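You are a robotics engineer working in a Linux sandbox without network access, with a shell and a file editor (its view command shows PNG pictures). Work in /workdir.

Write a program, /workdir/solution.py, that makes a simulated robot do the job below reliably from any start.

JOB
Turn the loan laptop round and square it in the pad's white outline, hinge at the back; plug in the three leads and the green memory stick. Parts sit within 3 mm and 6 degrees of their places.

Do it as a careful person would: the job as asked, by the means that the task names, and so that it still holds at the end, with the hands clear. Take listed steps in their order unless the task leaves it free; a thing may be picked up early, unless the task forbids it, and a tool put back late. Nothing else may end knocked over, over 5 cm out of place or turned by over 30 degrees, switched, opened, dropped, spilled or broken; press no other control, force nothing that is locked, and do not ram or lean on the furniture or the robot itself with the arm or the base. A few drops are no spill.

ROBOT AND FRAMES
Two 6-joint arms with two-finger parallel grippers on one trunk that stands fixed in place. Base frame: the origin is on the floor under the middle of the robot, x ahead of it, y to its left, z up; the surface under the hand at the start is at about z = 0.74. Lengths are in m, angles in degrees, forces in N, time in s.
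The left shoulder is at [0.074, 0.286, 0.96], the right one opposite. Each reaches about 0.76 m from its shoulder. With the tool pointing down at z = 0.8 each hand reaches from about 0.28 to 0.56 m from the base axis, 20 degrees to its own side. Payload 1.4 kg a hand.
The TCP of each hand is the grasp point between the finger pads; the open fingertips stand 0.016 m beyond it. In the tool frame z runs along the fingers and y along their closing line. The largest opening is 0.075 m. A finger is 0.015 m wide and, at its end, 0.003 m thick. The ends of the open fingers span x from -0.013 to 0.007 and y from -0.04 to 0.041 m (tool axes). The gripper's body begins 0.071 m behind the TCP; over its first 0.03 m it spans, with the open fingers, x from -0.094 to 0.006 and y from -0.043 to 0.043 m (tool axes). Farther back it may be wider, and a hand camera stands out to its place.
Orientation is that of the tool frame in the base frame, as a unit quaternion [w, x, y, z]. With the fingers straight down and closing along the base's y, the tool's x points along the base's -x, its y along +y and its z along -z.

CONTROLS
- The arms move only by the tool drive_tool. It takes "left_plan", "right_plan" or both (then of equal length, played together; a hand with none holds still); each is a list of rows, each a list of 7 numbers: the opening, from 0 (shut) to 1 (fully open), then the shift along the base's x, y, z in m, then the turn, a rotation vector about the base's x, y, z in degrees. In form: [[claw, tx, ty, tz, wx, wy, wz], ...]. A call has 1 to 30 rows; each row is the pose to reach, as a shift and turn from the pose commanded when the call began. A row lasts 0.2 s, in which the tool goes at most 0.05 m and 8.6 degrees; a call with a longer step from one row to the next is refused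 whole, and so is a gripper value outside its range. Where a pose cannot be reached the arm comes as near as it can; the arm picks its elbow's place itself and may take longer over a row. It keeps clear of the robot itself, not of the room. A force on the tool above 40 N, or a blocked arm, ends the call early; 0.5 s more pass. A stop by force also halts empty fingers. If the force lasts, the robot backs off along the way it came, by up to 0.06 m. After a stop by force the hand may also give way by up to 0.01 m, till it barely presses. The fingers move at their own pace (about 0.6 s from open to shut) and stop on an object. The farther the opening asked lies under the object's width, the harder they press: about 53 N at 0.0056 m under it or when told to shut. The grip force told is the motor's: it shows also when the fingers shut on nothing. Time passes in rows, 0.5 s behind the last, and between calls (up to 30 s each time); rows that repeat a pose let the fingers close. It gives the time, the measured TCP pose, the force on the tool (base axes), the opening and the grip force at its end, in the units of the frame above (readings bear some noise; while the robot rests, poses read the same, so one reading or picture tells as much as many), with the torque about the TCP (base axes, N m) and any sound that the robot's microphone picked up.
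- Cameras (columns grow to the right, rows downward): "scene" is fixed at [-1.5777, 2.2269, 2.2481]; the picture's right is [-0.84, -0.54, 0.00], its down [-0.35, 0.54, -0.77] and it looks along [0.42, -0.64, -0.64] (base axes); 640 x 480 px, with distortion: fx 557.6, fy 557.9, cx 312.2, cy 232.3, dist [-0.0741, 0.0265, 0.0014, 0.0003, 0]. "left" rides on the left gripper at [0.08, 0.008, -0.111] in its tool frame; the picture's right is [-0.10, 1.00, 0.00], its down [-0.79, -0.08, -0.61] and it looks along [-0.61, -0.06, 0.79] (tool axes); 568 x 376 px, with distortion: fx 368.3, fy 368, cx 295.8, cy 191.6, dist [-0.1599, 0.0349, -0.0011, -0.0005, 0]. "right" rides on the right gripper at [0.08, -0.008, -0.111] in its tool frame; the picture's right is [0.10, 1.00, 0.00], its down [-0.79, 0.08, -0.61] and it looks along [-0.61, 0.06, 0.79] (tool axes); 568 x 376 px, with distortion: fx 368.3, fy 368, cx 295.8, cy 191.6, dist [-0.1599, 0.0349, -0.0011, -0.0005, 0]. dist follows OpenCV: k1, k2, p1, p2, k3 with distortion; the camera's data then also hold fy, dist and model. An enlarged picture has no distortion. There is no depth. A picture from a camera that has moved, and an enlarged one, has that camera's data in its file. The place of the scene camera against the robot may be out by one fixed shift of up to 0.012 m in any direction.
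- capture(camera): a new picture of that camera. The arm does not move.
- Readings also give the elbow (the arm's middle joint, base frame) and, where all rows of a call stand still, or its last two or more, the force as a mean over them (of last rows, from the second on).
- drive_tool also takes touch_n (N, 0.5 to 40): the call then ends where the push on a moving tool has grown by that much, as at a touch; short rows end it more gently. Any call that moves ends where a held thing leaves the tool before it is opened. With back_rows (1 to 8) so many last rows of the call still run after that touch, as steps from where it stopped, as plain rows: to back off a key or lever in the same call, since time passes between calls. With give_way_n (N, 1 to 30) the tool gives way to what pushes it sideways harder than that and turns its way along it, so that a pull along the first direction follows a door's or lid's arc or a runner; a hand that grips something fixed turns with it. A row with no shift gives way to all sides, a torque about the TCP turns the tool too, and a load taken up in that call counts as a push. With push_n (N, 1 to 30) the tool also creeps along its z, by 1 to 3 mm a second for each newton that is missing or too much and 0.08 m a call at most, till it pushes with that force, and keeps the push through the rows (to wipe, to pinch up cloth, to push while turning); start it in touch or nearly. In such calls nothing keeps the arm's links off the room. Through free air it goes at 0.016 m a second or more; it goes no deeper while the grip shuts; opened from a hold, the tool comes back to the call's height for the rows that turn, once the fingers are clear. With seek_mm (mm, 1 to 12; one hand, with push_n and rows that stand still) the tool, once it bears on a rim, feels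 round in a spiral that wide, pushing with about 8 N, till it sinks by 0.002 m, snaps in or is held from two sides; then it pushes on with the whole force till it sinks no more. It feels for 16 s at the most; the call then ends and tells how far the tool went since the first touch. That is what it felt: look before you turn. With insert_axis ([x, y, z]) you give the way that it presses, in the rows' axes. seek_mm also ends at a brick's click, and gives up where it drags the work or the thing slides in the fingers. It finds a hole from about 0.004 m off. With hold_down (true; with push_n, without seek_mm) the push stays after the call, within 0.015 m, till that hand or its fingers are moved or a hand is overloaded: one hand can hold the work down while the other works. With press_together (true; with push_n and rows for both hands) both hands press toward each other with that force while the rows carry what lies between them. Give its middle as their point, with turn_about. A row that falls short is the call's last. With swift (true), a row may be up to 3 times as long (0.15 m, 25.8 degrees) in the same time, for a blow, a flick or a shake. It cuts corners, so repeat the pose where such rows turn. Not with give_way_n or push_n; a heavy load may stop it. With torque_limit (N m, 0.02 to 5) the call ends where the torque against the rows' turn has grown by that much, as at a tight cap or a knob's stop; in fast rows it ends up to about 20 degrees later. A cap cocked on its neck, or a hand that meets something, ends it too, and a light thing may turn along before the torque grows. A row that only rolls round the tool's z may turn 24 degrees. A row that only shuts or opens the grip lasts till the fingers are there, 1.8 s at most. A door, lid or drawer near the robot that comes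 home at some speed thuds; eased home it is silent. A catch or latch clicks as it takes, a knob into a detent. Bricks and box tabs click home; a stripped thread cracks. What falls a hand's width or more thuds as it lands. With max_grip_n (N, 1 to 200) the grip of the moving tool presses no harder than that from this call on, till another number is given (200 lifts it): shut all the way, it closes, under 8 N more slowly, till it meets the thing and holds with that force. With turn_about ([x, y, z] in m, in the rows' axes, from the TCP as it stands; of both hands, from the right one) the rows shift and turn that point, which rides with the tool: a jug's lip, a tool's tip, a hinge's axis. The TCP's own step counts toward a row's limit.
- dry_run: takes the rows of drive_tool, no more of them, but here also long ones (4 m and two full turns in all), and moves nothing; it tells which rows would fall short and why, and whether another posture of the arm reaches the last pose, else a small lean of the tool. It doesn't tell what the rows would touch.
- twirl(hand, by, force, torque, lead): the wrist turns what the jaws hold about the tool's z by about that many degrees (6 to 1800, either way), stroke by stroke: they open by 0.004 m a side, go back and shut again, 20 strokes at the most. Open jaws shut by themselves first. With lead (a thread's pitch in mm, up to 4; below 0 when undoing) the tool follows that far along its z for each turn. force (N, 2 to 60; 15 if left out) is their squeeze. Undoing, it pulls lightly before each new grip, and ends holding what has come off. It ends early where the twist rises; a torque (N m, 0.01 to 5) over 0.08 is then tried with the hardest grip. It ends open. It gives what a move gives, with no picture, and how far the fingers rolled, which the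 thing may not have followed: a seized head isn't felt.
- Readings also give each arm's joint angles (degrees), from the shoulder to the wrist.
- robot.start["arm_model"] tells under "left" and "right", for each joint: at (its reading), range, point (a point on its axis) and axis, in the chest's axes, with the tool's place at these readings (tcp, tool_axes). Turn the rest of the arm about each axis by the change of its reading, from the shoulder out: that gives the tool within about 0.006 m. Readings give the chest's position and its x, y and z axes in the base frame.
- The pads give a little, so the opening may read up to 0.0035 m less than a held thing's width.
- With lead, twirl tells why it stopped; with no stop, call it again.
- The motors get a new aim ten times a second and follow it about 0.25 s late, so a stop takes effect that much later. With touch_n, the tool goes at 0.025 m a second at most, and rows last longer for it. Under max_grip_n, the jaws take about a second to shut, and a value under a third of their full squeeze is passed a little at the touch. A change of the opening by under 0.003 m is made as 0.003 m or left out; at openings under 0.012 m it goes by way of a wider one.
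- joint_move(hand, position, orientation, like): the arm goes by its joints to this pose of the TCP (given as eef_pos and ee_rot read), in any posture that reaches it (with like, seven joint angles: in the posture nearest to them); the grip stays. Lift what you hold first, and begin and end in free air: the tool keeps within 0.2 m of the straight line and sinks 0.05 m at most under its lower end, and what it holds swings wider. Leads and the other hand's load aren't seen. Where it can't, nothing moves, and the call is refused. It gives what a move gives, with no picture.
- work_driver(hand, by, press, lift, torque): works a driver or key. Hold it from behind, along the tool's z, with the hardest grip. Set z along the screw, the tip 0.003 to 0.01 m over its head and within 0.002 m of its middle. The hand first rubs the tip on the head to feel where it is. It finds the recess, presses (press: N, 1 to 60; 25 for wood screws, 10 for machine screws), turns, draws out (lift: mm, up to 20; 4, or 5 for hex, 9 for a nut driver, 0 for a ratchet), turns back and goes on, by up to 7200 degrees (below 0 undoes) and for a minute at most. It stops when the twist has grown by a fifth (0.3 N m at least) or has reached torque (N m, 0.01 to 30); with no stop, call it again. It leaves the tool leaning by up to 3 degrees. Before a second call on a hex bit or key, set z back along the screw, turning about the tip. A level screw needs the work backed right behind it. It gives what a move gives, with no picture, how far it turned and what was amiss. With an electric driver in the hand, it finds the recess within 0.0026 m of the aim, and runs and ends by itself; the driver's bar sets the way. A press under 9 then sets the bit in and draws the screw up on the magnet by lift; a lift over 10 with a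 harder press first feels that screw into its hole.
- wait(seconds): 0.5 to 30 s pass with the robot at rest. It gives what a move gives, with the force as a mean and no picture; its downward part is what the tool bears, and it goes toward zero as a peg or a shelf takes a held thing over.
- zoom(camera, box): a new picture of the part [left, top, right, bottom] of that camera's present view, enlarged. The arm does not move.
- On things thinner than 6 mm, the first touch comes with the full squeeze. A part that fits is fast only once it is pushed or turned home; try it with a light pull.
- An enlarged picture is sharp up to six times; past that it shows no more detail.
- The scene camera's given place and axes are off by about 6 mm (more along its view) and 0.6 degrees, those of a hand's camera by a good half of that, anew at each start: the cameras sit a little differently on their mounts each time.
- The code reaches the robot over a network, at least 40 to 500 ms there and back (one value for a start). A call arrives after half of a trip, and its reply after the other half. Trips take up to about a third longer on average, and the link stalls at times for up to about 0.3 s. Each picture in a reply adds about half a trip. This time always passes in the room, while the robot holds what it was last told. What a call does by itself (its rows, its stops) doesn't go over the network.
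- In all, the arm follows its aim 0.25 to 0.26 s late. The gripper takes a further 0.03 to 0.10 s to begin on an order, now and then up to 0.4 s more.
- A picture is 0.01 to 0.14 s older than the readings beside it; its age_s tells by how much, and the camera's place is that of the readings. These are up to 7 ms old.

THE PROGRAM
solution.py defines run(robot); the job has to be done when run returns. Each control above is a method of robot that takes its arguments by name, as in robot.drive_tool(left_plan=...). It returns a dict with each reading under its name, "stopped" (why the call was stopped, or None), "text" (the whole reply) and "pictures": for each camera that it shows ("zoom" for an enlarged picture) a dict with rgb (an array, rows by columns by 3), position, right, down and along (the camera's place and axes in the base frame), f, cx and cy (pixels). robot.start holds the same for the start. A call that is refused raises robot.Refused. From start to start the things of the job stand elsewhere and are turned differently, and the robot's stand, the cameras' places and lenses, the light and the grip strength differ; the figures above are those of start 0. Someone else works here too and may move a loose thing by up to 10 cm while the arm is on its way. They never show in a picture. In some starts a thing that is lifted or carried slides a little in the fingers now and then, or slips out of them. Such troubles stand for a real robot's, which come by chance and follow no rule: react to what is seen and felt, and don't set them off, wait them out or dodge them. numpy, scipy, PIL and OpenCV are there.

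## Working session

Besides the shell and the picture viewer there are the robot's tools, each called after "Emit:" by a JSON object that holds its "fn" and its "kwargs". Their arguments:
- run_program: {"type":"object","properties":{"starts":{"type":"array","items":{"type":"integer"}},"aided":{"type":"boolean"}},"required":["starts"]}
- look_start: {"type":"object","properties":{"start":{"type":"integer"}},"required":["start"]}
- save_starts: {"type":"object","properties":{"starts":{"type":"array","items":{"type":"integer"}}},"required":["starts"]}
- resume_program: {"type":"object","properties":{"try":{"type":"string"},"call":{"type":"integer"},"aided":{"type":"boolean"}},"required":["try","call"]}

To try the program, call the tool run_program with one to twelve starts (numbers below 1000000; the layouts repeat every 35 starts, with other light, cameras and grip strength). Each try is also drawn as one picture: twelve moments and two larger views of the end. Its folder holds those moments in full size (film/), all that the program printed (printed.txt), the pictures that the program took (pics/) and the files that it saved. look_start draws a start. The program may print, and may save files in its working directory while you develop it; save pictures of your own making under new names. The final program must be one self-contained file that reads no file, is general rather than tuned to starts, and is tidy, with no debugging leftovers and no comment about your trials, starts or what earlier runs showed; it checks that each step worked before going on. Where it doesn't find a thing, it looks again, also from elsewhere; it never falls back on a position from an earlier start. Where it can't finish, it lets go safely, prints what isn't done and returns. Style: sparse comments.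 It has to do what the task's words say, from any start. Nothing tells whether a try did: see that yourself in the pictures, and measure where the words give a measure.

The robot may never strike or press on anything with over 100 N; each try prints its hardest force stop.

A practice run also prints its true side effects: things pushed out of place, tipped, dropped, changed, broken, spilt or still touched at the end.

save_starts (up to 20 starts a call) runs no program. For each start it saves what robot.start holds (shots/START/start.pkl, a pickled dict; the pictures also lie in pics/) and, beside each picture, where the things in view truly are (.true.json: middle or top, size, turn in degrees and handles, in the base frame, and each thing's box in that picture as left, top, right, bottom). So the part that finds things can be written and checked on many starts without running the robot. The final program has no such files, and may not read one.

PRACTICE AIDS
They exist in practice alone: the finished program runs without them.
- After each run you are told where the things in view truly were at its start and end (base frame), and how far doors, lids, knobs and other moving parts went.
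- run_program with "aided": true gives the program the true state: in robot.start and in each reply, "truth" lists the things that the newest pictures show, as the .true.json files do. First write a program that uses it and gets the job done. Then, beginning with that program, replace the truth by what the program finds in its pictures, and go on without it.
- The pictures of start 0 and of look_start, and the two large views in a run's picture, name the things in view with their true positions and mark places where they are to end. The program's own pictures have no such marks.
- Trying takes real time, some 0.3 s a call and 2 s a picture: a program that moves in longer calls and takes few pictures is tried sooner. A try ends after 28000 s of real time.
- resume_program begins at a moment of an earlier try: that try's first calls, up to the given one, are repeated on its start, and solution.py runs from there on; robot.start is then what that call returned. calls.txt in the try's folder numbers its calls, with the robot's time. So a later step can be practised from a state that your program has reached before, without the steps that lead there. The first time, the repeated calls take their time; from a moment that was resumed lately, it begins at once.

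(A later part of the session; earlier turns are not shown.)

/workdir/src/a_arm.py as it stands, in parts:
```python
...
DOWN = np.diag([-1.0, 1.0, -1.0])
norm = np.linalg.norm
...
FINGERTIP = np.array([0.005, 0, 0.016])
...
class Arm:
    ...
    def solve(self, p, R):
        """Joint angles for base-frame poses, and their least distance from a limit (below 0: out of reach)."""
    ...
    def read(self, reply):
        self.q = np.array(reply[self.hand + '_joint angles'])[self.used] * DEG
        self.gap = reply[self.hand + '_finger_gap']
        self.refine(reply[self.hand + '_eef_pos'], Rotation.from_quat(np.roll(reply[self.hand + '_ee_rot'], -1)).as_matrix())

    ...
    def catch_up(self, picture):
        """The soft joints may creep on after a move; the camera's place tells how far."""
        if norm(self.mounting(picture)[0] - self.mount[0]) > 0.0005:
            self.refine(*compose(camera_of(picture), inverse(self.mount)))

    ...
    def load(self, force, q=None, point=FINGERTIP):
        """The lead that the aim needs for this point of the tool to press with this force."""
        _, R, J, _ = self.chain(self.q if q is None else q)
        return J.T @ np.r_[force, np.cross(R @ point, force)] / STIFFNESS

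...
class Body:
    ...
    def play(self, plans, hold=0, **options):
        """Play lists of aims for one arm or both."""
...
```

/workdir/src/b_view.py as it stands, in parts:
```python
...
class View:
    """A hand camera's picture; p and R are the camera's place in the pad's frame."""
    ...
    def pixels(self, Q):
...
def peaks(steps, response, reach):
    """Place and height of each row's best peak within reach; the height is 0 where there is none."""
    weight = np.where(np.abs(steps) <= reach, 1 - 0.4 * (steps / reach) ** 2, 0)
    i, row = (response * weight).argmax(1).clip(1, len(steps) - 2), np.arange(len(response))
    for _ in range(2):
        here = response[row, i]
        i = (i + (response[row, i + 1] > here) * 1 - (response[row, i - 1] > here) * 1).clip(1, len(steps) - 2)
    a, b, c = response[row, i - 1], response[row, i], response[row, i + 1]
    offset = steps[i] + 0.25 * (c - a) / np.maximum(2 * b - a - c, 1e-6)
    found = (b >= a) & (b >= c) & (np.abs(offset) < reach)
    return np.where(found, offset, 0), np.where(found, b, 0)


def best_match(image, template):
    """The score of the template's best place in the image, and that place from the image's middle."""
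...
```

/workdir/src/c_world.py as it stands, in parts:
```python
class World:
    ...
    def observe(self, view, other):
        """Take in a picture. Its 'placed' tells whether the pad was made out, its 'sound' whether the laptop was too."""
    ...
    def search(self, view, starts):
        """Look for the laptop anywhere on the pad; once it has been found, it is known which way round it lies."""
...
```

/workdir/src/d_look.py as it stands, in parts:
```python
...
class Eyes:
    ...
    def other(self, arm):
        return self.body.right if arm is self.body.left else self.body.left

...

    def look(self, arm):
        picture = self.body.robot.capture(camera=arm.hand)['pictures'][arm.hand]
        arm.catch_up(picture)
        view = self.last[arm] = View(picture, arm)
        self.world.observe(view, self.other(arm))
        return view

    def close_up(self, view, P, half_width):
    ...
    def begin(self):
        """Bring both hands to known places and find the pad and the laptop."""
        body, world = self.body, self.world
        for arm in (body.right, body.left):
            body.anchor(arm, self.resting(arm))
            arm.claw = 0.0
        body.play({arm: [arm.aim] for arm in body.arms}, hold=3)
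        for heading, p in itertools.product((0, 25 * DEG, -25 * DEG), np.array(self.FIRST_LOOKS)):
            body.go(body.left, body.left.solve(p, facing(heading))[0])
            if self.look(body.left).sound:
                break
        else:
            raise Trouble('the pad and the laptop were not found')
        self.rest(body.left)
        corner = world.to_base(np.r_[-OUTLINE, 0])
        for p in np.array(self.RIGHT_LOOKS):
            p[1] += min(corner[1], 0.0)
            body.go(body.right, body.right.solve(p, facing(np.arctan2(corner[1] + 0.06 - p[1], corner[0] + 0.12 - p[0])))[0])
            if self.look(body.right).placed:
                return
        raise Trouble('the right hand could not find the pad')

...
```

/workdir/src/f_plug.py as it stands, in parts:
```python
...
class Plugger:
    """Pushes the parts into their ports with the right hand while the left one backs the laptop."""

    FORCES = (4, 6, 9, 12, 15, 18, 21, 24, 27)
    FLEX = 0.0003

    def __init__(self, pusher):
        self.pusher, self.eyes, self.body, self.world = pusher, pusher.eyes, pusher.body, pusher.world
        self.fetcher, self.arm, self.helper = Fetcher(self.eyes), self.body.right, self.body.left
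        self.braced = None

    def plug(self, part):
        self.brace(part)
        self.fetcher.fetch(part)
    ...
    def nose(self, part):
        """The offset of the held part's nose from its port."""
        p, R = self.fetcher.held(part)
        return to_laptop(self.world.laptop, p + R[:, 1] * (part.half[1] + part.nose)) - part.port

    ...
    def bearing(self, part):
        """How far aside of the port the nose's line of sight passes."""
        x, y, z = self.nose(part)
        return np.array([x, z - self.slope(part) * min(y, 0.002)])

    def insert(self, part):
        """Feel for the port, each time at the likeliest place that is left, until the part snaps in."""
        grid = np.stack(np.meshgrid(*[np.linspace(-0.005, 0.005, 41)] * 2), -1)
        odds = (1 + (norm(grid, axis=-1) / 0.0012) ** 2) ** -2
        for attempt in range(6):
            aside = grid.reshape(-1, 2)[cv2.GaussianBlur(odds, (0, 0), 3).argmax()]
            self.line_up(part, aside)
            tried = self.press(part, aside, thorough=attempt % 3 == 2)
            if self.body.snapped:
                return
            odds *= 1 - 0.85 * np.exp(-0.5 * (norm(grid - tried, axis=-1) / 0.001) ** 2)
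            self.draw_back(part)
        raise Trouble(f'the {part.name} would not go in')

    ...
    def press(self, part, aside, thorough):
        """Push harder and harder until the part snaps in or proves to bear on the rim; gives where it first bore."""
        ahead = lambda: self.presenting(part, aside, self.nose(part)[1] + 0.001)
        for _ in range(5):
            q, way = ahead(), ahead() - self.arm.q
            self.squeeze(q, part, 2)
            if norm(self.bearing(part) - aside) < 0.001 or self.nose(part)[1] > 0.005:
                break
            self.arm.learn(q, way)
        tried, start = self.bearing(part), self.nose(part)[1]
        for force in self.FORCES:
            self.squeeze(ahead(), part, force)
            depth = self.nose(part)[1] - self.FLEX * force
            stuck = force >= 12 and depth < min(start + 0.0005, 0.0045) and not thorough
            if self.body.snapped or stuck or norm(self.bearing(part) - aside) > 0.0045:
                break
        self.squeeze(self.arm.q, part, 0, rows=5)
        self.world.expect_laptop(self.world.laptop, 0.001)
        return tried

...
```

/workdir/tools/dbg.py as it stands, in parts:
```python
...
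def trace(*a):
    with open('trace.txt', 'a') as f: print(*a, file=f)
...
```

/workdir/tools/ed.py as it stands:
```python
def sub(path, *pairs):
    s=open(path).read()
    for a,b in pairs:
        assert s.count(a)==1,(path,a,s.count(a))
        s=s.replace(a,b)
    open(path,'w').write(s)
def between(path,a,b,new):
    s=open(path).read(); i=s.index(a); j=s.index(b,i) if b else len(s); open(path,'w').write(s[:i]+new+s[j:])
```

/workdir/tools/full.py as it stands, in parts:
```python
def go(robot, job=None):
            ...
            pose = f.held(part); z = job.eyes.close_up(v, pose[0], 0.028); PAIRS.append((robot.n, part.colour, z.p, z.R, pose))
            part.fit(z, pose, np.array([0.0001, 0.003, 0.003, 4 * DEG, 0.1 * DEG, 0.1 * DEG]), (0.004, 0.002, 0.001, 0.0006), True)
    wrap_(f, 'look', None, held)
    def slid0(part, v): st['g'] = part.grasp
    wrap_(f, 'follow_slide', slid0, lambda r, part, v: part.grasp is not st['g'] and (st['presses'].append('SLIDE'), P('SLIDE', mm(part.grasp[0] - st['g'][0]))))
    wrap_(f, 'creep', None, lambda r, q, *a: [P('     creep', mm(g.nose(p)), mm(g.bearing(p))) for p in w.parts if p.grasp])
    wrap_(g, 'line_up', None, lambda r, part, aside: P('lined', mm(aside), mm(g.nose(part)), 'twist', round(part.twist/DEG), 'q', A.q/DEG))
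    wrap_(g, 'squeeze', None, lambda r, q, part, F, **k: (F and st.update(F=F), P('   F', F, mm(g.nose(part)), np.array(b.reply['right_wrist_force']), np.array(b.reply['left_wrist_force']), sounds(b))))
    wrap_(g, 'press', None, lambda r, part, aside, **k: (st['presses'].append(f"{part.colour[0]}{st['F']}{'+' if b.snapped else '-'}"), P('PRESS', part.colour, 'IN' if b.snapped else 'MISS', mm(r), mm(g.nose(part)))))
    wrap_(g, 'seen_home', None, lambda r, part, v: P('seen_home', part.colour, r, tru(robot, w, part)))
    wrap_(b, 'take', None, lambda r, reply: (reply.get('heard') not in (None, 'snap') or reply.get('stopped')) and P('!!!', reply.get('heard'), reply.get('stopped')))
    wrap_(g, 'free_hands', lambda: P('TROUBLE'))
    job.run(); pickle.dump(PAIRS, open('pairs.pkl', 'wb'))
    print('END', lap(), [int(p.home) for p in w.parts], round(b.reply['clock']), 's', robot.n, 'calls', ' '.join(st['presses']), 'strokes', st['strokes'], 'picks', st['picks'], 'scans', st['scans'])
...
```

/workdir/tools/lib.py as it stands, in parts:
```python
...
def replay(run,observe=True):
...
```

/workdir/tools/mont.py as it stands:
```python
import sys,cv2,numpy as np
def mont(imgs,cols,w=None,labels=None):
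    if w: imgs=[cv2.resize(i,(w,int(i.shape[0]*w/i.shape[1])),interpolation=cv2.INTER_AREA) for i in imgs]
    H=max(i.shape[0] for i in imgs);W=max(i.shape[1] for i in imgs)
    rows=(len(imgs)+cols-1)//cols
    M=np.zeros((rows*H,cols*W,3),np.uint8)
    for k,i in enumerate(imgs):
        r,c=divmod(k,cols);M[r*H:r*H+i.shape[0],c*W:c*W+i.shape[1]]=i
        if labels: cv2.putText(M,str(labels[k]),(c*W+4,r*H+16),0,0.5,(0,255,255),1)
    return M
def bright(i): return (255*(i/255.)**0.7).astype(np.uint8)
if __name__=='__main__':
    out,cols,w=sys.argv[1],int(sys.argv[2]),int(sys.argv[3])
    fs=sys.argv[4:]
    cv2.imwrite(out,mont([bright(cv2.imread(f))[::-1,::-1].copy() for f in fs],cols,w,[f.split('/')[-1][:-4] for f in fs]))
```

```bash
cd /workdir && cat > /tmp/t8.py <<'E'
from lib import *
import re,collections
C=collections.Counter()
for d in sorted(glob.glob('runs/02[789]_*')):
    out=[]
    for f in sorted(glob.glob(d+'/snap_plug_*_1.pkl'),key=lambda f:pickle.load(open(f,'rb'))['n']):
        s=pickle.load(open(f,'rb')); out.append(''.join(h[0] for h in sorted(s['sighted'])))
    L=open(d+'/trace.txt').read().split('\n'); st=[]
    for a,b in zip(L,L[1:]):
        m=re.search(r'held.*nose \[\s*(\S+)\s+(\S+)',b)
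        if m and float(m[2])>-40: k=a.split()[3:6]; st.append(''.join(k)); C[(float(m[2])>-14,k[0],int(k[2])>0)]+=1
    print(d[5:],out,[x for x in st if x[0]=='0' or x[2]=='0'])
print(C)
ims=[]
for i,name,kw,r,v,b,w in replay('029_start63',False):
    if name=='capture' and v.arm is b.right and v.arm.gap<0.001:
        u, vv = np.meshgrid(np.arange(-14, 15), np.arange(-6, 17))
        template = np.tanh(np.maximum(0.94 * (np.abs(u) - 4.2 - 0.35 * vv), -vv))
        x, y = v.pixels((FINGERTIP - v.mount) @ v.mount_axes).astype(int)
        sc,pl=best_match(v.lum[y - 26:y + 37, x - 34:x + 35], template); print(i,round(sc,3),pl)
        im=cv2.resize(bright(v.rgb[y-40:y+40,x-40:x+40,::-1]),None,fx=3,fy=3)[::-1,::-1].copy(); cv2.putText(im,f'{i} {sc:.3f}',(3,18),0,0.6,(0,255,255),2); ims.append(im)
    if i>200: break
cv2.imwrite('/tmp/a.png',np.hstack(ims[:7]))
E
./py /tmp/t8.py
```

```text
027_start102 ['l', 'l', 'lr', 'lr'] ['001', '010']
027_start115 ['lr', 'lr', 'lr', 'lr'] ['110', '110', '110']
027_start44 ['lr', 'lr', 'lr', 'lr'] ['010', '010']
027_start48 ['lr', 'lr', 'lr', 'lr'] ['010']
027_start51 ['lr', 'lr', 'lr', 'lr'] ['110']
027_start58 ['lr', 'lr', 'lr', 'lr'] ['110']
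027_start73 ['lr', 'lr', 'lr', 'lr'] ['000', '110']
027_start99 ['l', 'l', 'lr', 'lr'] ['010']
028_start37 ['lr', 'lr', 'lr', 'lr'] ['110']
028_start39 ['l', 'lr', 'lr', 'lr'] ['110']
028_start41 ['l', 'lr', 'lr', 'lr'] ['010', '110']
028_start43 ['l', 'l', 'l', 'lr'] ['110', '010']
028_start45 ['lr', 'lr', 'lr', 'lr'] ['010', '010']
028_start48 ['lr', 'lr', 'lr', 'lr'] ['010', '010', '010']
028_start51 ['lr', 'lr', 'lr', 'lr'] ['110', '110']
028_start73 ['lr', 'lr', 'lr', 'lr'] ['110', '110']
029_start46 ['lr', 'lr', 'lr', 'lr'] ['110']
029_start49 ['l', 'lr', 'lr', 'lr'] ['110', '110']
029_start50 ['lr', 'lr', 'lr', 'lr'] ['110', '010', '110']
029_start52 ['l', 'l', 'lr', 'lr'] ['110']
029_start54 ['l', 'lr', 'lr', 'lr'] ['010']
029_start55 ['lr', 'lr', 'lr', 'lr'] ['001', '110']
029_start59 ['l', 'lr', 'lr', 'lr'] ['110', '010']
029_start63 ['l', 'l', 'lr', 'lr'] ['000', '000', '010', '010']
029_start65 ['lr', 'lr', 'lr', 'lr'] ['110']
029_start66 ['lr', 'lr', 'lr', 'lr'] ['110']
029_start68 ['lr', 'lr', 'lr', 'lr'] ['110', '000', '010', '010', '010']
029_start69 ['lr', 'lr', 'lr', 'lr'] ['010']
Counter({(False, '1', True): 101, (True, '1', True): 92, (True, '1', False): 16, (True, '0', False): 15, (False, '0', False): 10, (False, '1', False): 9, (False, '0', True): 2})
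8 0.554 [5. 2.]
97 0.91 [5.4 3.6]
174 0.495 [ 8.6 13.3]
182 0.598 [6.3 4.8]
```

View /tmp/a.png

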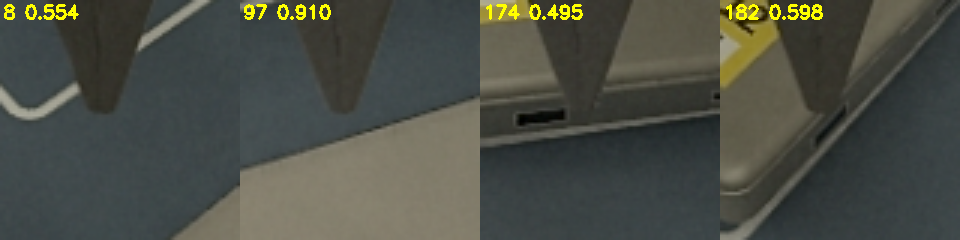

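```bash
cd /workdir && cat > /tmp/ed5.py <<'E'
from ed import *
sub('src/d_look.py',
("""    def look(self, arm):
        picture = self.body.robot.capture(camera=arm.hand)['pictures'][arm.hand]
        arm.catch_up(picture)
        view = self.last[arm] = View(picture, arm)
        self.world.observe(view, self.other(arm))
        return view
""","""    def capture(self, arm):
        picture = self.body.robot.capture(camera=arm.hand)['pictures'][arm.hand]
        arm.catch_up(picture)
        return View(picture, arm)

    def look(self, arm):
        view = self.last[arm] = self.capture(arm)
        self.world.observe(view, self.other(arm))
        return view

    def sight_fingers(self, arm):
        \"\"\"Show the camera its own fingertips against bare desk.\"\"\"
        for dx, dy in itertools.product((0, 0.05), (0, -0.06, 0.05)):
            if arm not in self.world.sighted:
                self.body.go(arm, arm.solve((self.REST + [dx, dy, 0]) * [1, arm.side, 1], DOWN)[0])
                self.world.sight_fingers(self.capture(arm))
"""),
("""        body.play({arm: [arm.aim] for arm in body.arms}, hold=3)
""","""        body.play({arm: [arm.aim] for arm in body.arms}, hold=3)
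        self.sight_fingers(body.right)
"""))
sub('src/f_plug.py',
("""            if self.body.snapped:
                return
            odds *=""","""            for _ in range(2):
                if not self.body.snapped and self.nose(part)[1] > self.PARTLY_IN:
                    self.press(part, self.bearing(part), thorough=True)
            if self.body.snapped:
                return
            odds *="""),
("    FLEX = 0.0003\n","    FLEX, PARTLY_IN = 0.0003, 0.005\n"),
("self.nose(part)[1] > 0.005:\n                break\n            self.arm.learn","self.nose(part)[1] > self.PARTLY_IN:\n                break\n            self.arm.learn"),
("""            if self.body.snapped or stuck or norm(self.bearing(part) - aside) > 0.0045:
""","""            astray = norm(self.bearing(part) - aside) > 0.0045 and depth < start + 0.002
            if self.body.snapped or stuck or astray:
"""))
sub('tools/full.py',("st['presses'].append(f\"{part.colour[0]}","st['presses'].append(f\"{'' if A in w.sighted else 'UNSIGHTED'}{part.colour[0]}"))
E
./py /tmp/ed5.py; ./mk; grep -h "MISS" runs/02[6789]_*/trace.txt | sed 's/  */ /g' | paste - -
```

```text
213 PRESS yellow MISS [-2.8 -1. ] [-2.5 4.5 -1.8]	183 PRESS yellow MISS [2.2 1.4] [ 2.6 2.8 -0.3]
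230 PRESS white MISS [-0.5 -0.1] [-0.4 2.4 -1.9]	290 PRESS green MISS [1. 0.3] [ 1.6 1.2 -0.2]
141 PRESS black MISS [1.7 1.9] [2.3 2. 1.3]	168 PRESS black MISS [0.4 1.1] [0.5 4.1 1.5]
249 PRESS white MISS [1.4 0.3] [ 0.8 3.5 -0.1]	131 PRESS black MISS [1.9 1.6] [4.1 7.2 1.9]
286 PRESS white MISS [0.2 0.8] [ 0.8 0.5 -0.1]	308 PRESS white MISS [ 0.5 -0.2] [ 0.6 0.8 -0.9]
339 PRESS white MISS [-0.3 -1.3] [-0.6 0.8 -2.1]	360 PRESS white MISS [-1.3 0.2] [-1.2 0.8 -1. ]
234 PRESS white MISS [-0.6 -0.4] [-1.1 1.7 -1.6]	
```

Emit:
{"fn": "run_program", "kwargs": {"starts": [63,68,49,43,70,77,82,95,96,117,130,131], "aided": true}}

```text
start 63: the program ran to its end; ended at 401 s after 314 calls; force stops 0; side effects: none; picture: runs/030_start63/film.png
truly, at the start (base frame, m): loan laptop middle [0.449, 0.44, 0.751], turned -65.0 degrees; black power plug middle [0.505, -0.078, 0.746], turned -7.0 degrees; yellow network plug middle [0.468, -0.054, 0.746], turned -4.0 degrees; white screen plug middle [0.405, -0.043, 0.745], turned 7.0 degrees; green memory stick middle [0.266, -0.069, 0.745], turned 9.0 degrees; loan laptop lid middle [0.448, 0.44, 0.764], turned to -0.0 degrees (shut 0.0, open 110.0); white screen lead middle [0.546, -0.203, 0.743]; yellow network lead middle [0.588, -0.162, 0.743]; loan desk leaflet middle [0.775, 0.39, 0.873], turned -90.0 degrees; chair base leaflet middle [0.779, -0.61, 0.873], turned -90.0 degrees
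truly, at the end (base frame, m): loan laptop middle [0.42, 0.245, 0.751], turned -90.0 degrees; black power plug middle [0.503, 0.069, 0.752], turned 1.0 degrees; yellow network plug middle [0.451, 0.07, 0.752], turned 2.0 degrees; white screen plug middle [0.399, 0.067, 0.752], turned 0.0 degrees; green memory stick middle [0.347, 0.066, 0.752], turned 0.0 degrees; loan laptop lid middle [0.418, 0.245, 0.764], turned to -0.0 degrees (shut 0.0, open 110.0)
truly, parts that move: loan laptop lid turns from 0 (shut) to 110 (open) degrees: -0 at the start, -0 to -0 on the way, -0 at the end
END lap [1.  0.7] 0.2 true (array([-0.,  0.]), 0.0) [1, 1, 1, 1] 401 s 314 calls b12+ y18+ w15+ g15+ strokes 8 picks 4 scans 5

start 68: the program ran to its end; ended at 551 s after 377 calls; force stops 0; side effects: none; picture: runs/030_start68/film.png
truly, at the start (base frame, m): loan laptop middle [0.447, 0.293, 0.751], turned 84.0 degrees; black power plug middle [0.504, -0.103, 0.746], turned 6.0 degrees; yellow network plug middle [0.432, -0.128, 0.746], turned -3.0 degrees; white screen plug middle [0.391, -0.108, 0.745], turned 4.0 degrees; green memory stick middle [0.353, -0.144, 0.745], turned 5.0 degrees; loan laptop lid middle [0.448, 0.293, 0.764], turned to -0.0 degrees (shut 0.0, open 110.0); white screen lead middle [0.543, -0.259, 0.743]; yellow network lead middle [0.577, -0.213, 0.743]; black power lead middle [0.62, -0.155, 0.743]
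truly, at the end (base frame, m): loan laptop middle [0.419, 0.196, 0.751], turned -90.0 degrees; white screen plug middle [0.397, 0.017, 0.752], turned 0.0 degrees; green memory stick middle [0.345, 0.017, 0.752], turned 0.0 degrees; loan laptop lid middle [0.418, 0.196, 0.764], turned to -0.0 degrees (shut 0.0, open 110.0); white screen lead middle [0.537, -0.178, 0.744]
truly, parts that move: loan laptop lid turns from 0 (shut) to 110 (open) degrees: -0 at the start, -0 to -0 on the way, -0 at the end
END lap [-0.3  1.1] -0.1 true (array([-1.,  1.]), 0.0) [1, 1, 1, 1] 551 s 377 calls b12+ y12+ w12+ g12- g15+ strokes 12 picks 4 scans 5

start 49: the program ran to its end; ended at 398 s after 309 calls; force stops 0; side effects: none; picture: runs/030_start49/film.png
truly, at the start (base frame, m): loan laptop middle [0.397, 0.17, 0.751], turned 146.0 degrees; black power plug middle [0.507, -0.088, 0.746], turned -1.0 degrees; yellow network plug middle [0.436, -0.135, 0.746], turned -8.0 degrees; white screen plug middle [0.385, -0.076, 0.745], turned -6.0 degrees; green memory stick middle [0.297, -0.155, 0.745], turned 35.0 degrees; loan laptop lid middle [0.398, 0.171, 0.764], turned to -0.0 degrees (shut 0.0, open 110.0); white screen lead middle [0.5, -0.245, 0.743]; yellow network lead middle [0.545, -0.229, 0.743]; black power lead middle [0.585, -0.159, 0.743]
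truly, at the end (base frame, m): loan laptop middle [0.369, 0.195, 0.751], turned -90.0 degrees; white screen plug middle [0.347, 0.017, 0.752], turned 0.0 degrees; green memory stick middle [0.295, 0.017, 0.752], turned 0.0 degrees; loan laptop lid middle [0.368, 0.195, 0.764], turned to -0.0 degrees (shut 0.0, open 110.0); white screen lead middle [0.487, -0.178, 0.744]
truly, parts that move: loan laptop lid turns from 0 (shut) to 110 (open) degrees: -0 at the start, -0 to -0 on the way, -0 at the end
END lap [-0.6  0.6] -0.2 true (array([-1.,  0.]), 0.0) [1, 1, 1, 1] 398 s 309 calls b18+ y15+ w9+ g15+ strokes 7 picks 4 scans 6

start 43: the program ran to its end; ended at 490 s after 347 calls; force stops 0; side effects: none; picture: runs/030_start43/film.png
truly, at the start (base frame, m): loan laptop middle [0.369, 0.267, 0.751], turned -74.0 degrees; black power plug middle [0.485, -0.036, 0.746], turned -3.0 degrees; yellow network plug middle [0.437, -0.051, 0.746], turned 6.0 degrees; white screen plug middle [0.37, -0.04, 0.745], turned 2.0 degrees; green memory stick middle [0.26, -0.042, 0.745], turned 29.0 degrees; loan laptop lid middle [0.368, 0.267, 0.764], turned to -0.0 degrees (shut 0.0, open 110.0); white screen lead middle [0.498, -0.202, 0.743]; chair base leaflet middle [0.729, -0.61, 0.873], turned -90.0 degrees; yellow network lead middle [0.547, -0.166, 0.743]
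truly, at the end (base frame, m): loan laptop middle [0.37, 0.244, 0.751], turned -90.0 degrees; white screen plug middle [0.349, 0.066, 0.752], turned 0.0 degrees; green memory stick middle [0.297, 0.065, 0.752], turned 1.0 degrees; loan laptop lid middle [0.369, 0.244, 0.764], turned to -0.0 degrees (shut 0.0, open 110.0); white screen lead middle [0.486, -0.129, 0.743]
truly, parts that move: loan laptop lid turns from 0 (shut) to 110 (open) degrees: -0 at the start, -0 to -0 on the way, -0 at the end
END lap [ 0.6 -0.7] -0.0 true (array([-0., -1.]), 0.0) [1, 1, 1, 1] 490 s 347 calls b12+ y15+ w15+ g12- g12- g12+ strokes 5 picks 4 scans 5

start 70: the program ran to its end; ended at 535 s after 353 calls; force stops 0; side effects: none; picture: runs/030_start70/film.png
truly, at the start (base frame, m): loan laptop middle [0.475, 0.093, 0.751], turned 67.0 degrees; yellow network plug middle [0.502, -0.153, 0.746], turned 6.0 degrees; white screen plug middle [0.408, -0.2, 0.745], turned 5.0 degrees; green memory stick middle [0.298, -0.21, 0.745], turned 7.0 degrees; loan laptop lid middle [0.476, 0.093, 0.764], turned to -0.0 degrees (shut 0.0, open 110.0); white screen lead middle [0.552, -0.334, 0.743]
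truly, at the end (base frame, m): loan laptop middle [0.42, 0.145, 0.751], turned -90.0 degrees; black power plug middle [0.504, -0.031, 0.752], turned 3.0 degrees; yellow network plug middle [0.452, -0.03, 0.752], turned 2.0 degrees; white screen plug middle [0.399, -0.033, 0.752], turned 0.0 degrees; green memory stick middle [0.347, -0.034, 0.752], turned 0.0 degrees; loan laptop lid middle [0.419, 0.145, 0.764], turned to -0.0 degrees (shut 0.0, open 110.0); white screen lead middle [0.536, -0.228, 0.744]
truly, parts that move: loan laptop lid turns from 0 (shut) to 110 (open) degrees: -0 at the start, -0 to -0 on the way, -0 at the end
END lap [0.5 0.3] 0.2 true (array([-0., -0.]), 0.0) [1, 1, 1, 1] 535 s 353 calls b12+ y12+ w12- w9+ g12+ strokes 10 picks 4 scans 5

start 77: the program ran to its end; ended at 615 s after 382 calls; force stops 0; side effects: none; picture: runs/030_start77/film.png
truly, at the start (base frame, m): loan laptop middle [0.482, 0.454, 0.751], turned 124.0 degrees; black power plug middle [0.624, -0.051, 0.746], turned 4.0 degrees; yellow network plug middle [0.479, -0.036, 0.746], turned -8.0 degrees; white screen plug middle [0.427, -0.076, 0.745], turned -6.0 degrees; green memory stick middle [0.385, -0.127, 0.745], turned 20.0 degrees; loan laptop lid middle [0.483, 0.455, 0.764], turned to -0.0 degrees (shut 0.0, open 110.0)
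truly, at the end (base frame, m): loan laptop middle [0.471, 0.245, 0.751], turned -90.0 degrees; black power plug middle [0.554, 0.068, 0.752], turned 3.0 degrees; yellow network plug middle [0.501, 0.07, 0.752], turned 0.0 degrees; white screen plug middle [0.449, 0.066, 0.751], turned 0.0 degrees; green memory stick middle [0.397, 0.066, 0.752], turned 0.0 degrees; loan laptop lid middle [0.469, 0.245, 0.764], turned to -0.0 degrees (shut 0.0, open 110.0)
truly, parts that move: loan laptop lid turns from 0 (shut) to 110 (open) degrees: -0 at the start, -0 to -0 on the way, -0 at the end
END lap [ 0.7 -0.4] 0.1 true (array([1., 0.]), 0.0) [1, 1, 1, 1] 615 s 382 calls b12+ y12+ w12+ g12- g12+ strokes 11 picks 4 scans 6

start 82: the program ran to its end; ended at 569 s after 378 calls; force stops 0; side effects: none; picture: runs/030_start82/film.png
truly, at the start (base frame, m): loan laptop middle [0.531, 0.08, 0.751], turned 74.0 degrees; black power plug middle [0.674, -0.258, 0.746], turned 0.0 degrees; yellow network plug middle [0.536, -0.249, 0.746], turned -2.0 degrees; white screen plug middle [0.489, -0.281, 0.745], turned 4.0 degrees; green memory stick middle [0.396, -0.25, 0.745], turned -16.0 degrees; loan laptop lid middle [0.532, 0.08, 0.764], turned to -0.0 degrees (shut 0.0, open 110.0); white screen lead middle [0.642, -0.42, 0.743]; yellow network lead middle [0.677, -0.351, 0.743]
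truly, at the end (base frame, m): loan laptop middle [0.521, 0.044, 0.751], turned -90.0 degrees; black power plug middle [0.668, -0.211, 0.746], turned -2.0 degrees; yellow network plug middle [0.552, -0.131, 0.752], turned 1.0 degrees; white screen plug middle [0.499, -0.134, 0.752], turned 0.0 degrees; green memory stick middle [0.447, -0.135, 0.751], turned 0.0 degrees; white screen lead middle [0.636, -0.329, 0.744]
truly, parts that move: loan laptop lid turns from 0 (shut) to 110 (open) degrees: -0 at the start, -0 to -0 on the way, -0 at the end
Trouble: the right hand found no place to look from
Trouble: the right hand found no place to look from
Trouble: the right hand found no place to look from
Trouble: the right hand found no place to look from
Trouble: the right hand found no place to look from
Not done: the black power lead is not plugged in.
END lap [ 0.9 -0.5] -0.1 true (array([ 1., -1.]), 0.0) [0, 1, 1, 1] 569 s 378 calls y12+ w9+ g15+ strokes 10 picks 3 scans 10

start 95: the program ran to its end; ended at 465 s after 353 calls; force stops 0; side effects: none; picture: runs/030_start95/film.png
truly, at the start (base frame, m): loan laptop middle [0.553, 0.108, 0.751], turned -174.0 degrees; black power plug middle [0.606, -0.157, 0.746], turned 0.0 degrees; yellow network plug middle [0.569, -0.157, 0.746], turned 5.0 degrees; white screen plug middle [0.501, -0.176, 0.745], turned 4.0 degrees; green memory stick middle [0.411, -0.185, 0.745], turned -16.0 degrees; loan laptop lid middle [0.553, 0.109, 0.764], turned to -0.0 degrees (shut 0.0, open 110.0)
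truly, at the end (base frame, m): loan laptop middle [0.52, 0.144, 0.751], turned -89.0 degrees; black power plug middle [0.604, -0.032, 0.752], turned 2.0 degrees; yellow network plug middle [0.552, -0.031, 0.752], turned 2.0 degrees; white screen plug middle [0.499, -0.034, 0.752], turned 1.0 degrees; green memory stick middle [0.447, -0.036, 0.752], turned 0.0 degrees; loan laptop lid middle [0.518, 0.144, 0.764], turned to -0.0 degrees (shut 0.0, open 110.0)
truly, parts that move: loan laptop lid turns from 0 (shut) to 110 (open) degrees: -0 at the start, -0 to -0 on the way, -0 at the end
END lap [-0.2 -0.5] 0.5 true (array([ 0., -1.]), 1.0) [1, 1, 1, 1] 465 s 353 calls b15+ y12+ w12+ g12- g15+ strokes 8 picks 4 scans 5

start 96: the program ran to its end; ended at 1221 s after 972 calls; force stops 0; side effects: none; picture: runs/030_start96/film.png
truly, at the start (base frame, m): loan laptop middle [0.321, 0.319, 0.751], turned -38.0 degrees; black power plug middle [0.415, -0.174, 0.746], turned 5.0 degrees; yellow network plug middle [0.337, -0.189, 0.746], turned -5.0 degrees; white screen plug middle [0.282, -0.135, 0.745], turned -8.0 degrees; green memory stick middle [0.253, -0.204, 0.745], turned 6.0 degrees; white screen lead middle [0.433, -0.29, 0.743]; yellow network lead middle [0.479, -0.27, 0.743]; black power lead middle [0.526, -0.218, 0.743]; loan laptop lid middle [0.32, 0.319, 0.764], turned to -0.0 degrees (shut 0.0, open 110.0)
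truly, at the end (base frame, m): loan laptop middle [0.313, 0.136, 0.751], turned -90.0 degrees; black power plug middle [0.395, -0.042, 0.752], turned 3.0 degrees; yellow network plug middle [0.342, -0.039, 0.752], turned 0.0 degrees; white screen plug middle [0.29, -0.042, 0.751], turned 0.0 degrees; green memory stick middle [0.238, -0.043, 0.751], turned 0.0 degrees; white screen lead middle [0.436, -0.234, 0.743]; loan laptop lid middle [0.312, 0.136, 0.764], turned to -0.0 degrees (shut 0.0, open 110.0); yellow network lead middle [0.477, -0.184, 0.744]; black power lead middle [0.519, -0.138, 0.746]
truly, parts that move: loan laptop lid turns from 0 (shut) to 110 (open) degrees: -0 at the start, -0 to -0 on the way, -0 at the end
Trouble: the laptop could not be seen well enough
Trouble: the laptop could not be seen well enough
Trouble: the laptop could not be seen well enough
Trouble: a move ended early: stopped in row 5 (right hand): the arm was blocked; the commanded pose is now the measured one
Trouble: a move ended early: stopped in row 5 (right hand): the arm was blocked; the commanded pose is now the measured one
Trouble: the green memory stick is not in its port
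Trouble: the laptop could not be seen well enough
Trouble: the laptop could not be seen well enough
Trouble: the laptop could not be seen well enough
Trouble: the laptop could not be seen well enough
Trouble: the laptop could not be seen well enough
Trouble: the laptop could not be seen well enough
Trouble: the laptop could not be seen well enough
Trouble: the laptop could not be seen well enough
Trouble: the laptop could not be seen well enough
Trouble: the laptop could not be seen well enough
Trouble: the laptop could not be seen well enough
Trouble: the laptop could not be seen well enough
Trouble: the laptop could not be seen well enough
Trouble: the laptop could not be seen well enough
Not done: the laptop is not square in the outline.
Not done: the green memory stick is not plugged in.
END lap [-6.1 -9.2] -0.3 true (array([-7., -9.]), 0.0) [1, 1, 1, 0] 1221 s 972 calls b15+ y15+ w15+ g12- g12- g12- g12- g12- g12- g24- g12- g24+ strokes 18 picks 6 scans 8

start 117: the program ran to its end; ended at 499 s after 322 calls; force stops 0; side effects: none; picture: runs/030_start117/film.png
truly, at the start (base frame, m): loan laptop middle [0.531, 0.08, 0.751], turned 74.0 degrees; black power plug middle [0.674, -0.258, 0.746], turned 0.0 degrees; yellow network plug middle [0.536, -0.249, 0.746], turned -2.0 degrees; white screen plug middle [0.489, -0.281, 0.745], turned 4.0 degrees; green memory stick middle [0.396, -0.25, 0.745], turned -16.0 degrees; loan laptop lid middle [0.532, 0.08, 0.764], turned to -0.0 degrees (shut 0.0, open 110.0); white screen lead middle [0.642, -0.42, 0.743]; yellow network lead middle [0.677, -0.351, 0.743]
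truly, at the end (base frame, m): loan laptop middle [0.52, 0.045, 0.751], turned -90.0 degrees; black power plug middle [0.604, -0.132, 0.752], turned 4.0 degrees; yellow network plug middle [0.551, -0.13, 0.752], turned 1.0 degrees; white screen plug middle [0.499, -0.134, 0.752], turned 1.0 degrees; green memory stick middle [0.447, -0.135, 0.752], turned 0.0 degrees; white screen lead middle [0.636, -0.329, 0.743]
truly, parts that move: loan laptop lid turns from 0 (shut) to 110 (open) degrees: -0 at the start, -0 to -0 on the way, -0 at the end
END lap [-0.3 -0.5] 0.2 true (array([0., 0.]), 0.0) [1, 1, 1, 1] 499 s 322 calls b12+ y12+ w9+ g12+ strokes 9 picks 4 scans 5

start 130: the program ran to its end; ended at 562 s after 356 calls; force stops 0; side effects: none; picture: runs/030_start130/film.png
truly, at the start (base frame, m): loan laptop middle [0.553, 0.108, 0.751], turned -174.0 degrees; black power plug middle [0.606, -0.157, 0.746], turned 0.0 degrees; yellow network plug middle [0.569, -0.157, 0.746], turned 5.0 degrees; white screen plug middle [0.501, -0.176, 0.745], turned 4.0 degrees; green memory stick middle [0.411, -0.185, 0.745], turned -16.0 degrees; loan laptop lid middle [0.553, 0.109, 0.764], turned to -0.0 degrees (shut 0.0, open 110.0); white screen lead middle [0.645, -0.319, 0.743]; yellow network lead middle [0.691, -0.265, 0.743]; black power lead middle [0.72, -0.207, 0.743]
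truly, at the end (base frame, m): loan laptop middle [0.521, 0.146, 0.751], turned -90.0 degrees; black power plug middle [0.603, -0.031, 0.752], turned 1.0 degrees; yellow network plug middle [0.551, -0.029, 0.752], turned 1.0 degrees; white screen plug middle [0.498, -0.032, 0.752], turned 0.0 degrees; green memory stick middle [0.446, -0.033, 0.752], turned 0.0 degrees; loan laptop lid middle [0.52, 0.146, 0.764], turned to -0.0 degrees (shut 0.0, open 110.0)
truly, parts that move: loan laptop lid turns from 0 (shut) to 110 (open) degrees: -0 at the start, -0 to -0 on the way, -0 at the end
END lap [0.7 1. ] -0.2 true (array([1., 1.]), 0.0) [1, 1, 1, 1] 561 s 356 calls b12+ y15+ w12+ g12+ strokes 10 picks 4 scans 5

start 131: the program ran to its end; ended at 515 s after 383 calls; force stops 0; side effects: none; picture: runs/030_start131/film.png
truly, at the start (base frame, m): loan laptop middle [0.321, 0.319, 0.751], turned -38.0 degrees; black power plug middle [0.415, -0.174, 0.746], turned 5.0 degrees; yellow network plug middle [0.337, -0.189, 0.746], turned -5.0 degrees; white screen plug middle [0.282, -0.135, 0.745], turned -8.0 degrees; green memory stick middle [0.253, -0.204, 0.745], turned 6.0 degrees; white screen lead middle [0.433, -0.29, 0.743]; yellow network lead middle [0.479, -0.27, 0.743]; black power lead middle [0.526, -0.218, 0.743]; loan laptop lid middle [0.32, 0.319, 0.764], turned to -0.0 degrees (shut 0.0, open 110.0)
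truly, at the end (base frame, m): loan laptop middle [0.319, 0.145, 0.751], turned -90.0 degrees; black power plug middle [0.402, -0.032, 0.752], turned 3.0 degrees; yellow network plug middle [0.349, -0.03, 0.752], turned 1.0 degrees; white screen plug middle [0.296, -0.033, 0.752], turned 0.0 degrees; green memory stick middle [0.204, -0.067, 0.746], turned -14.0 degrees; white screen lead middle [0.439, -0.229, 0.743]; loan laptop lid middle [0.317, 0.145, 0.764], turned to -0.0 degrees (shut 0.0, open 110.0); yellow network lead middle [0.479, -0.18, 0.744]; black power lead middle [0.521, -0.134, 0.746]
truly, parts that move: loan laptop lid turns from 0 (shut) to 110 (open) degrees: -0 at the start, -0 to -0 on the way, -0 at the end
Trouble: a move ended early: stopped in row 5 (right hand): the arm was blocked; the commanded pose is now the measured one
Trouble: the laptop has moved
Trouble: a move ended early: right hand out of reach, approached as far as the arm can
Trouble: the laptop could not be seen well enough
Trouble: the laptop could not be seen well enough
Trouble: the laptop could not be seen well enough
Trouble: the laptop could not be seen well enough
Trouble: the laptop could not be seen well enough
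Trouble: the laptop could not be seen well enough
Trouble: the laptop could not be seen well enough
Trouble: the laptop could not be seen well enough
Trouble: the laptop could not be seen well enough
Trouble: the laptop could not be seen well enough
Trouble: the laptop could not be seen well enough
Trouble: the laptop could not be seen well enough
Trouble: the laptop could not be seen well enough
Trouble: the laptop could not be seen well enough
Trouble: the laptop could not be seen well enough
Trouble: the laptop could not be seen well enough
Trouble: the laptop could not be seen well enough
Trouble: the laptop could not be seen well enough
Not done: the laptop is not square in the outline.
Not done: the green memory stick is not plugged in.
END lap [-56.4 -65. ] -90.2 true (array([-1., -0.]), 0.0) [1, 1, 1, 0] 515 s 383 calls b12+ y12+ w12+ g12- g12- strokes 6 picks 6 scans 5
```

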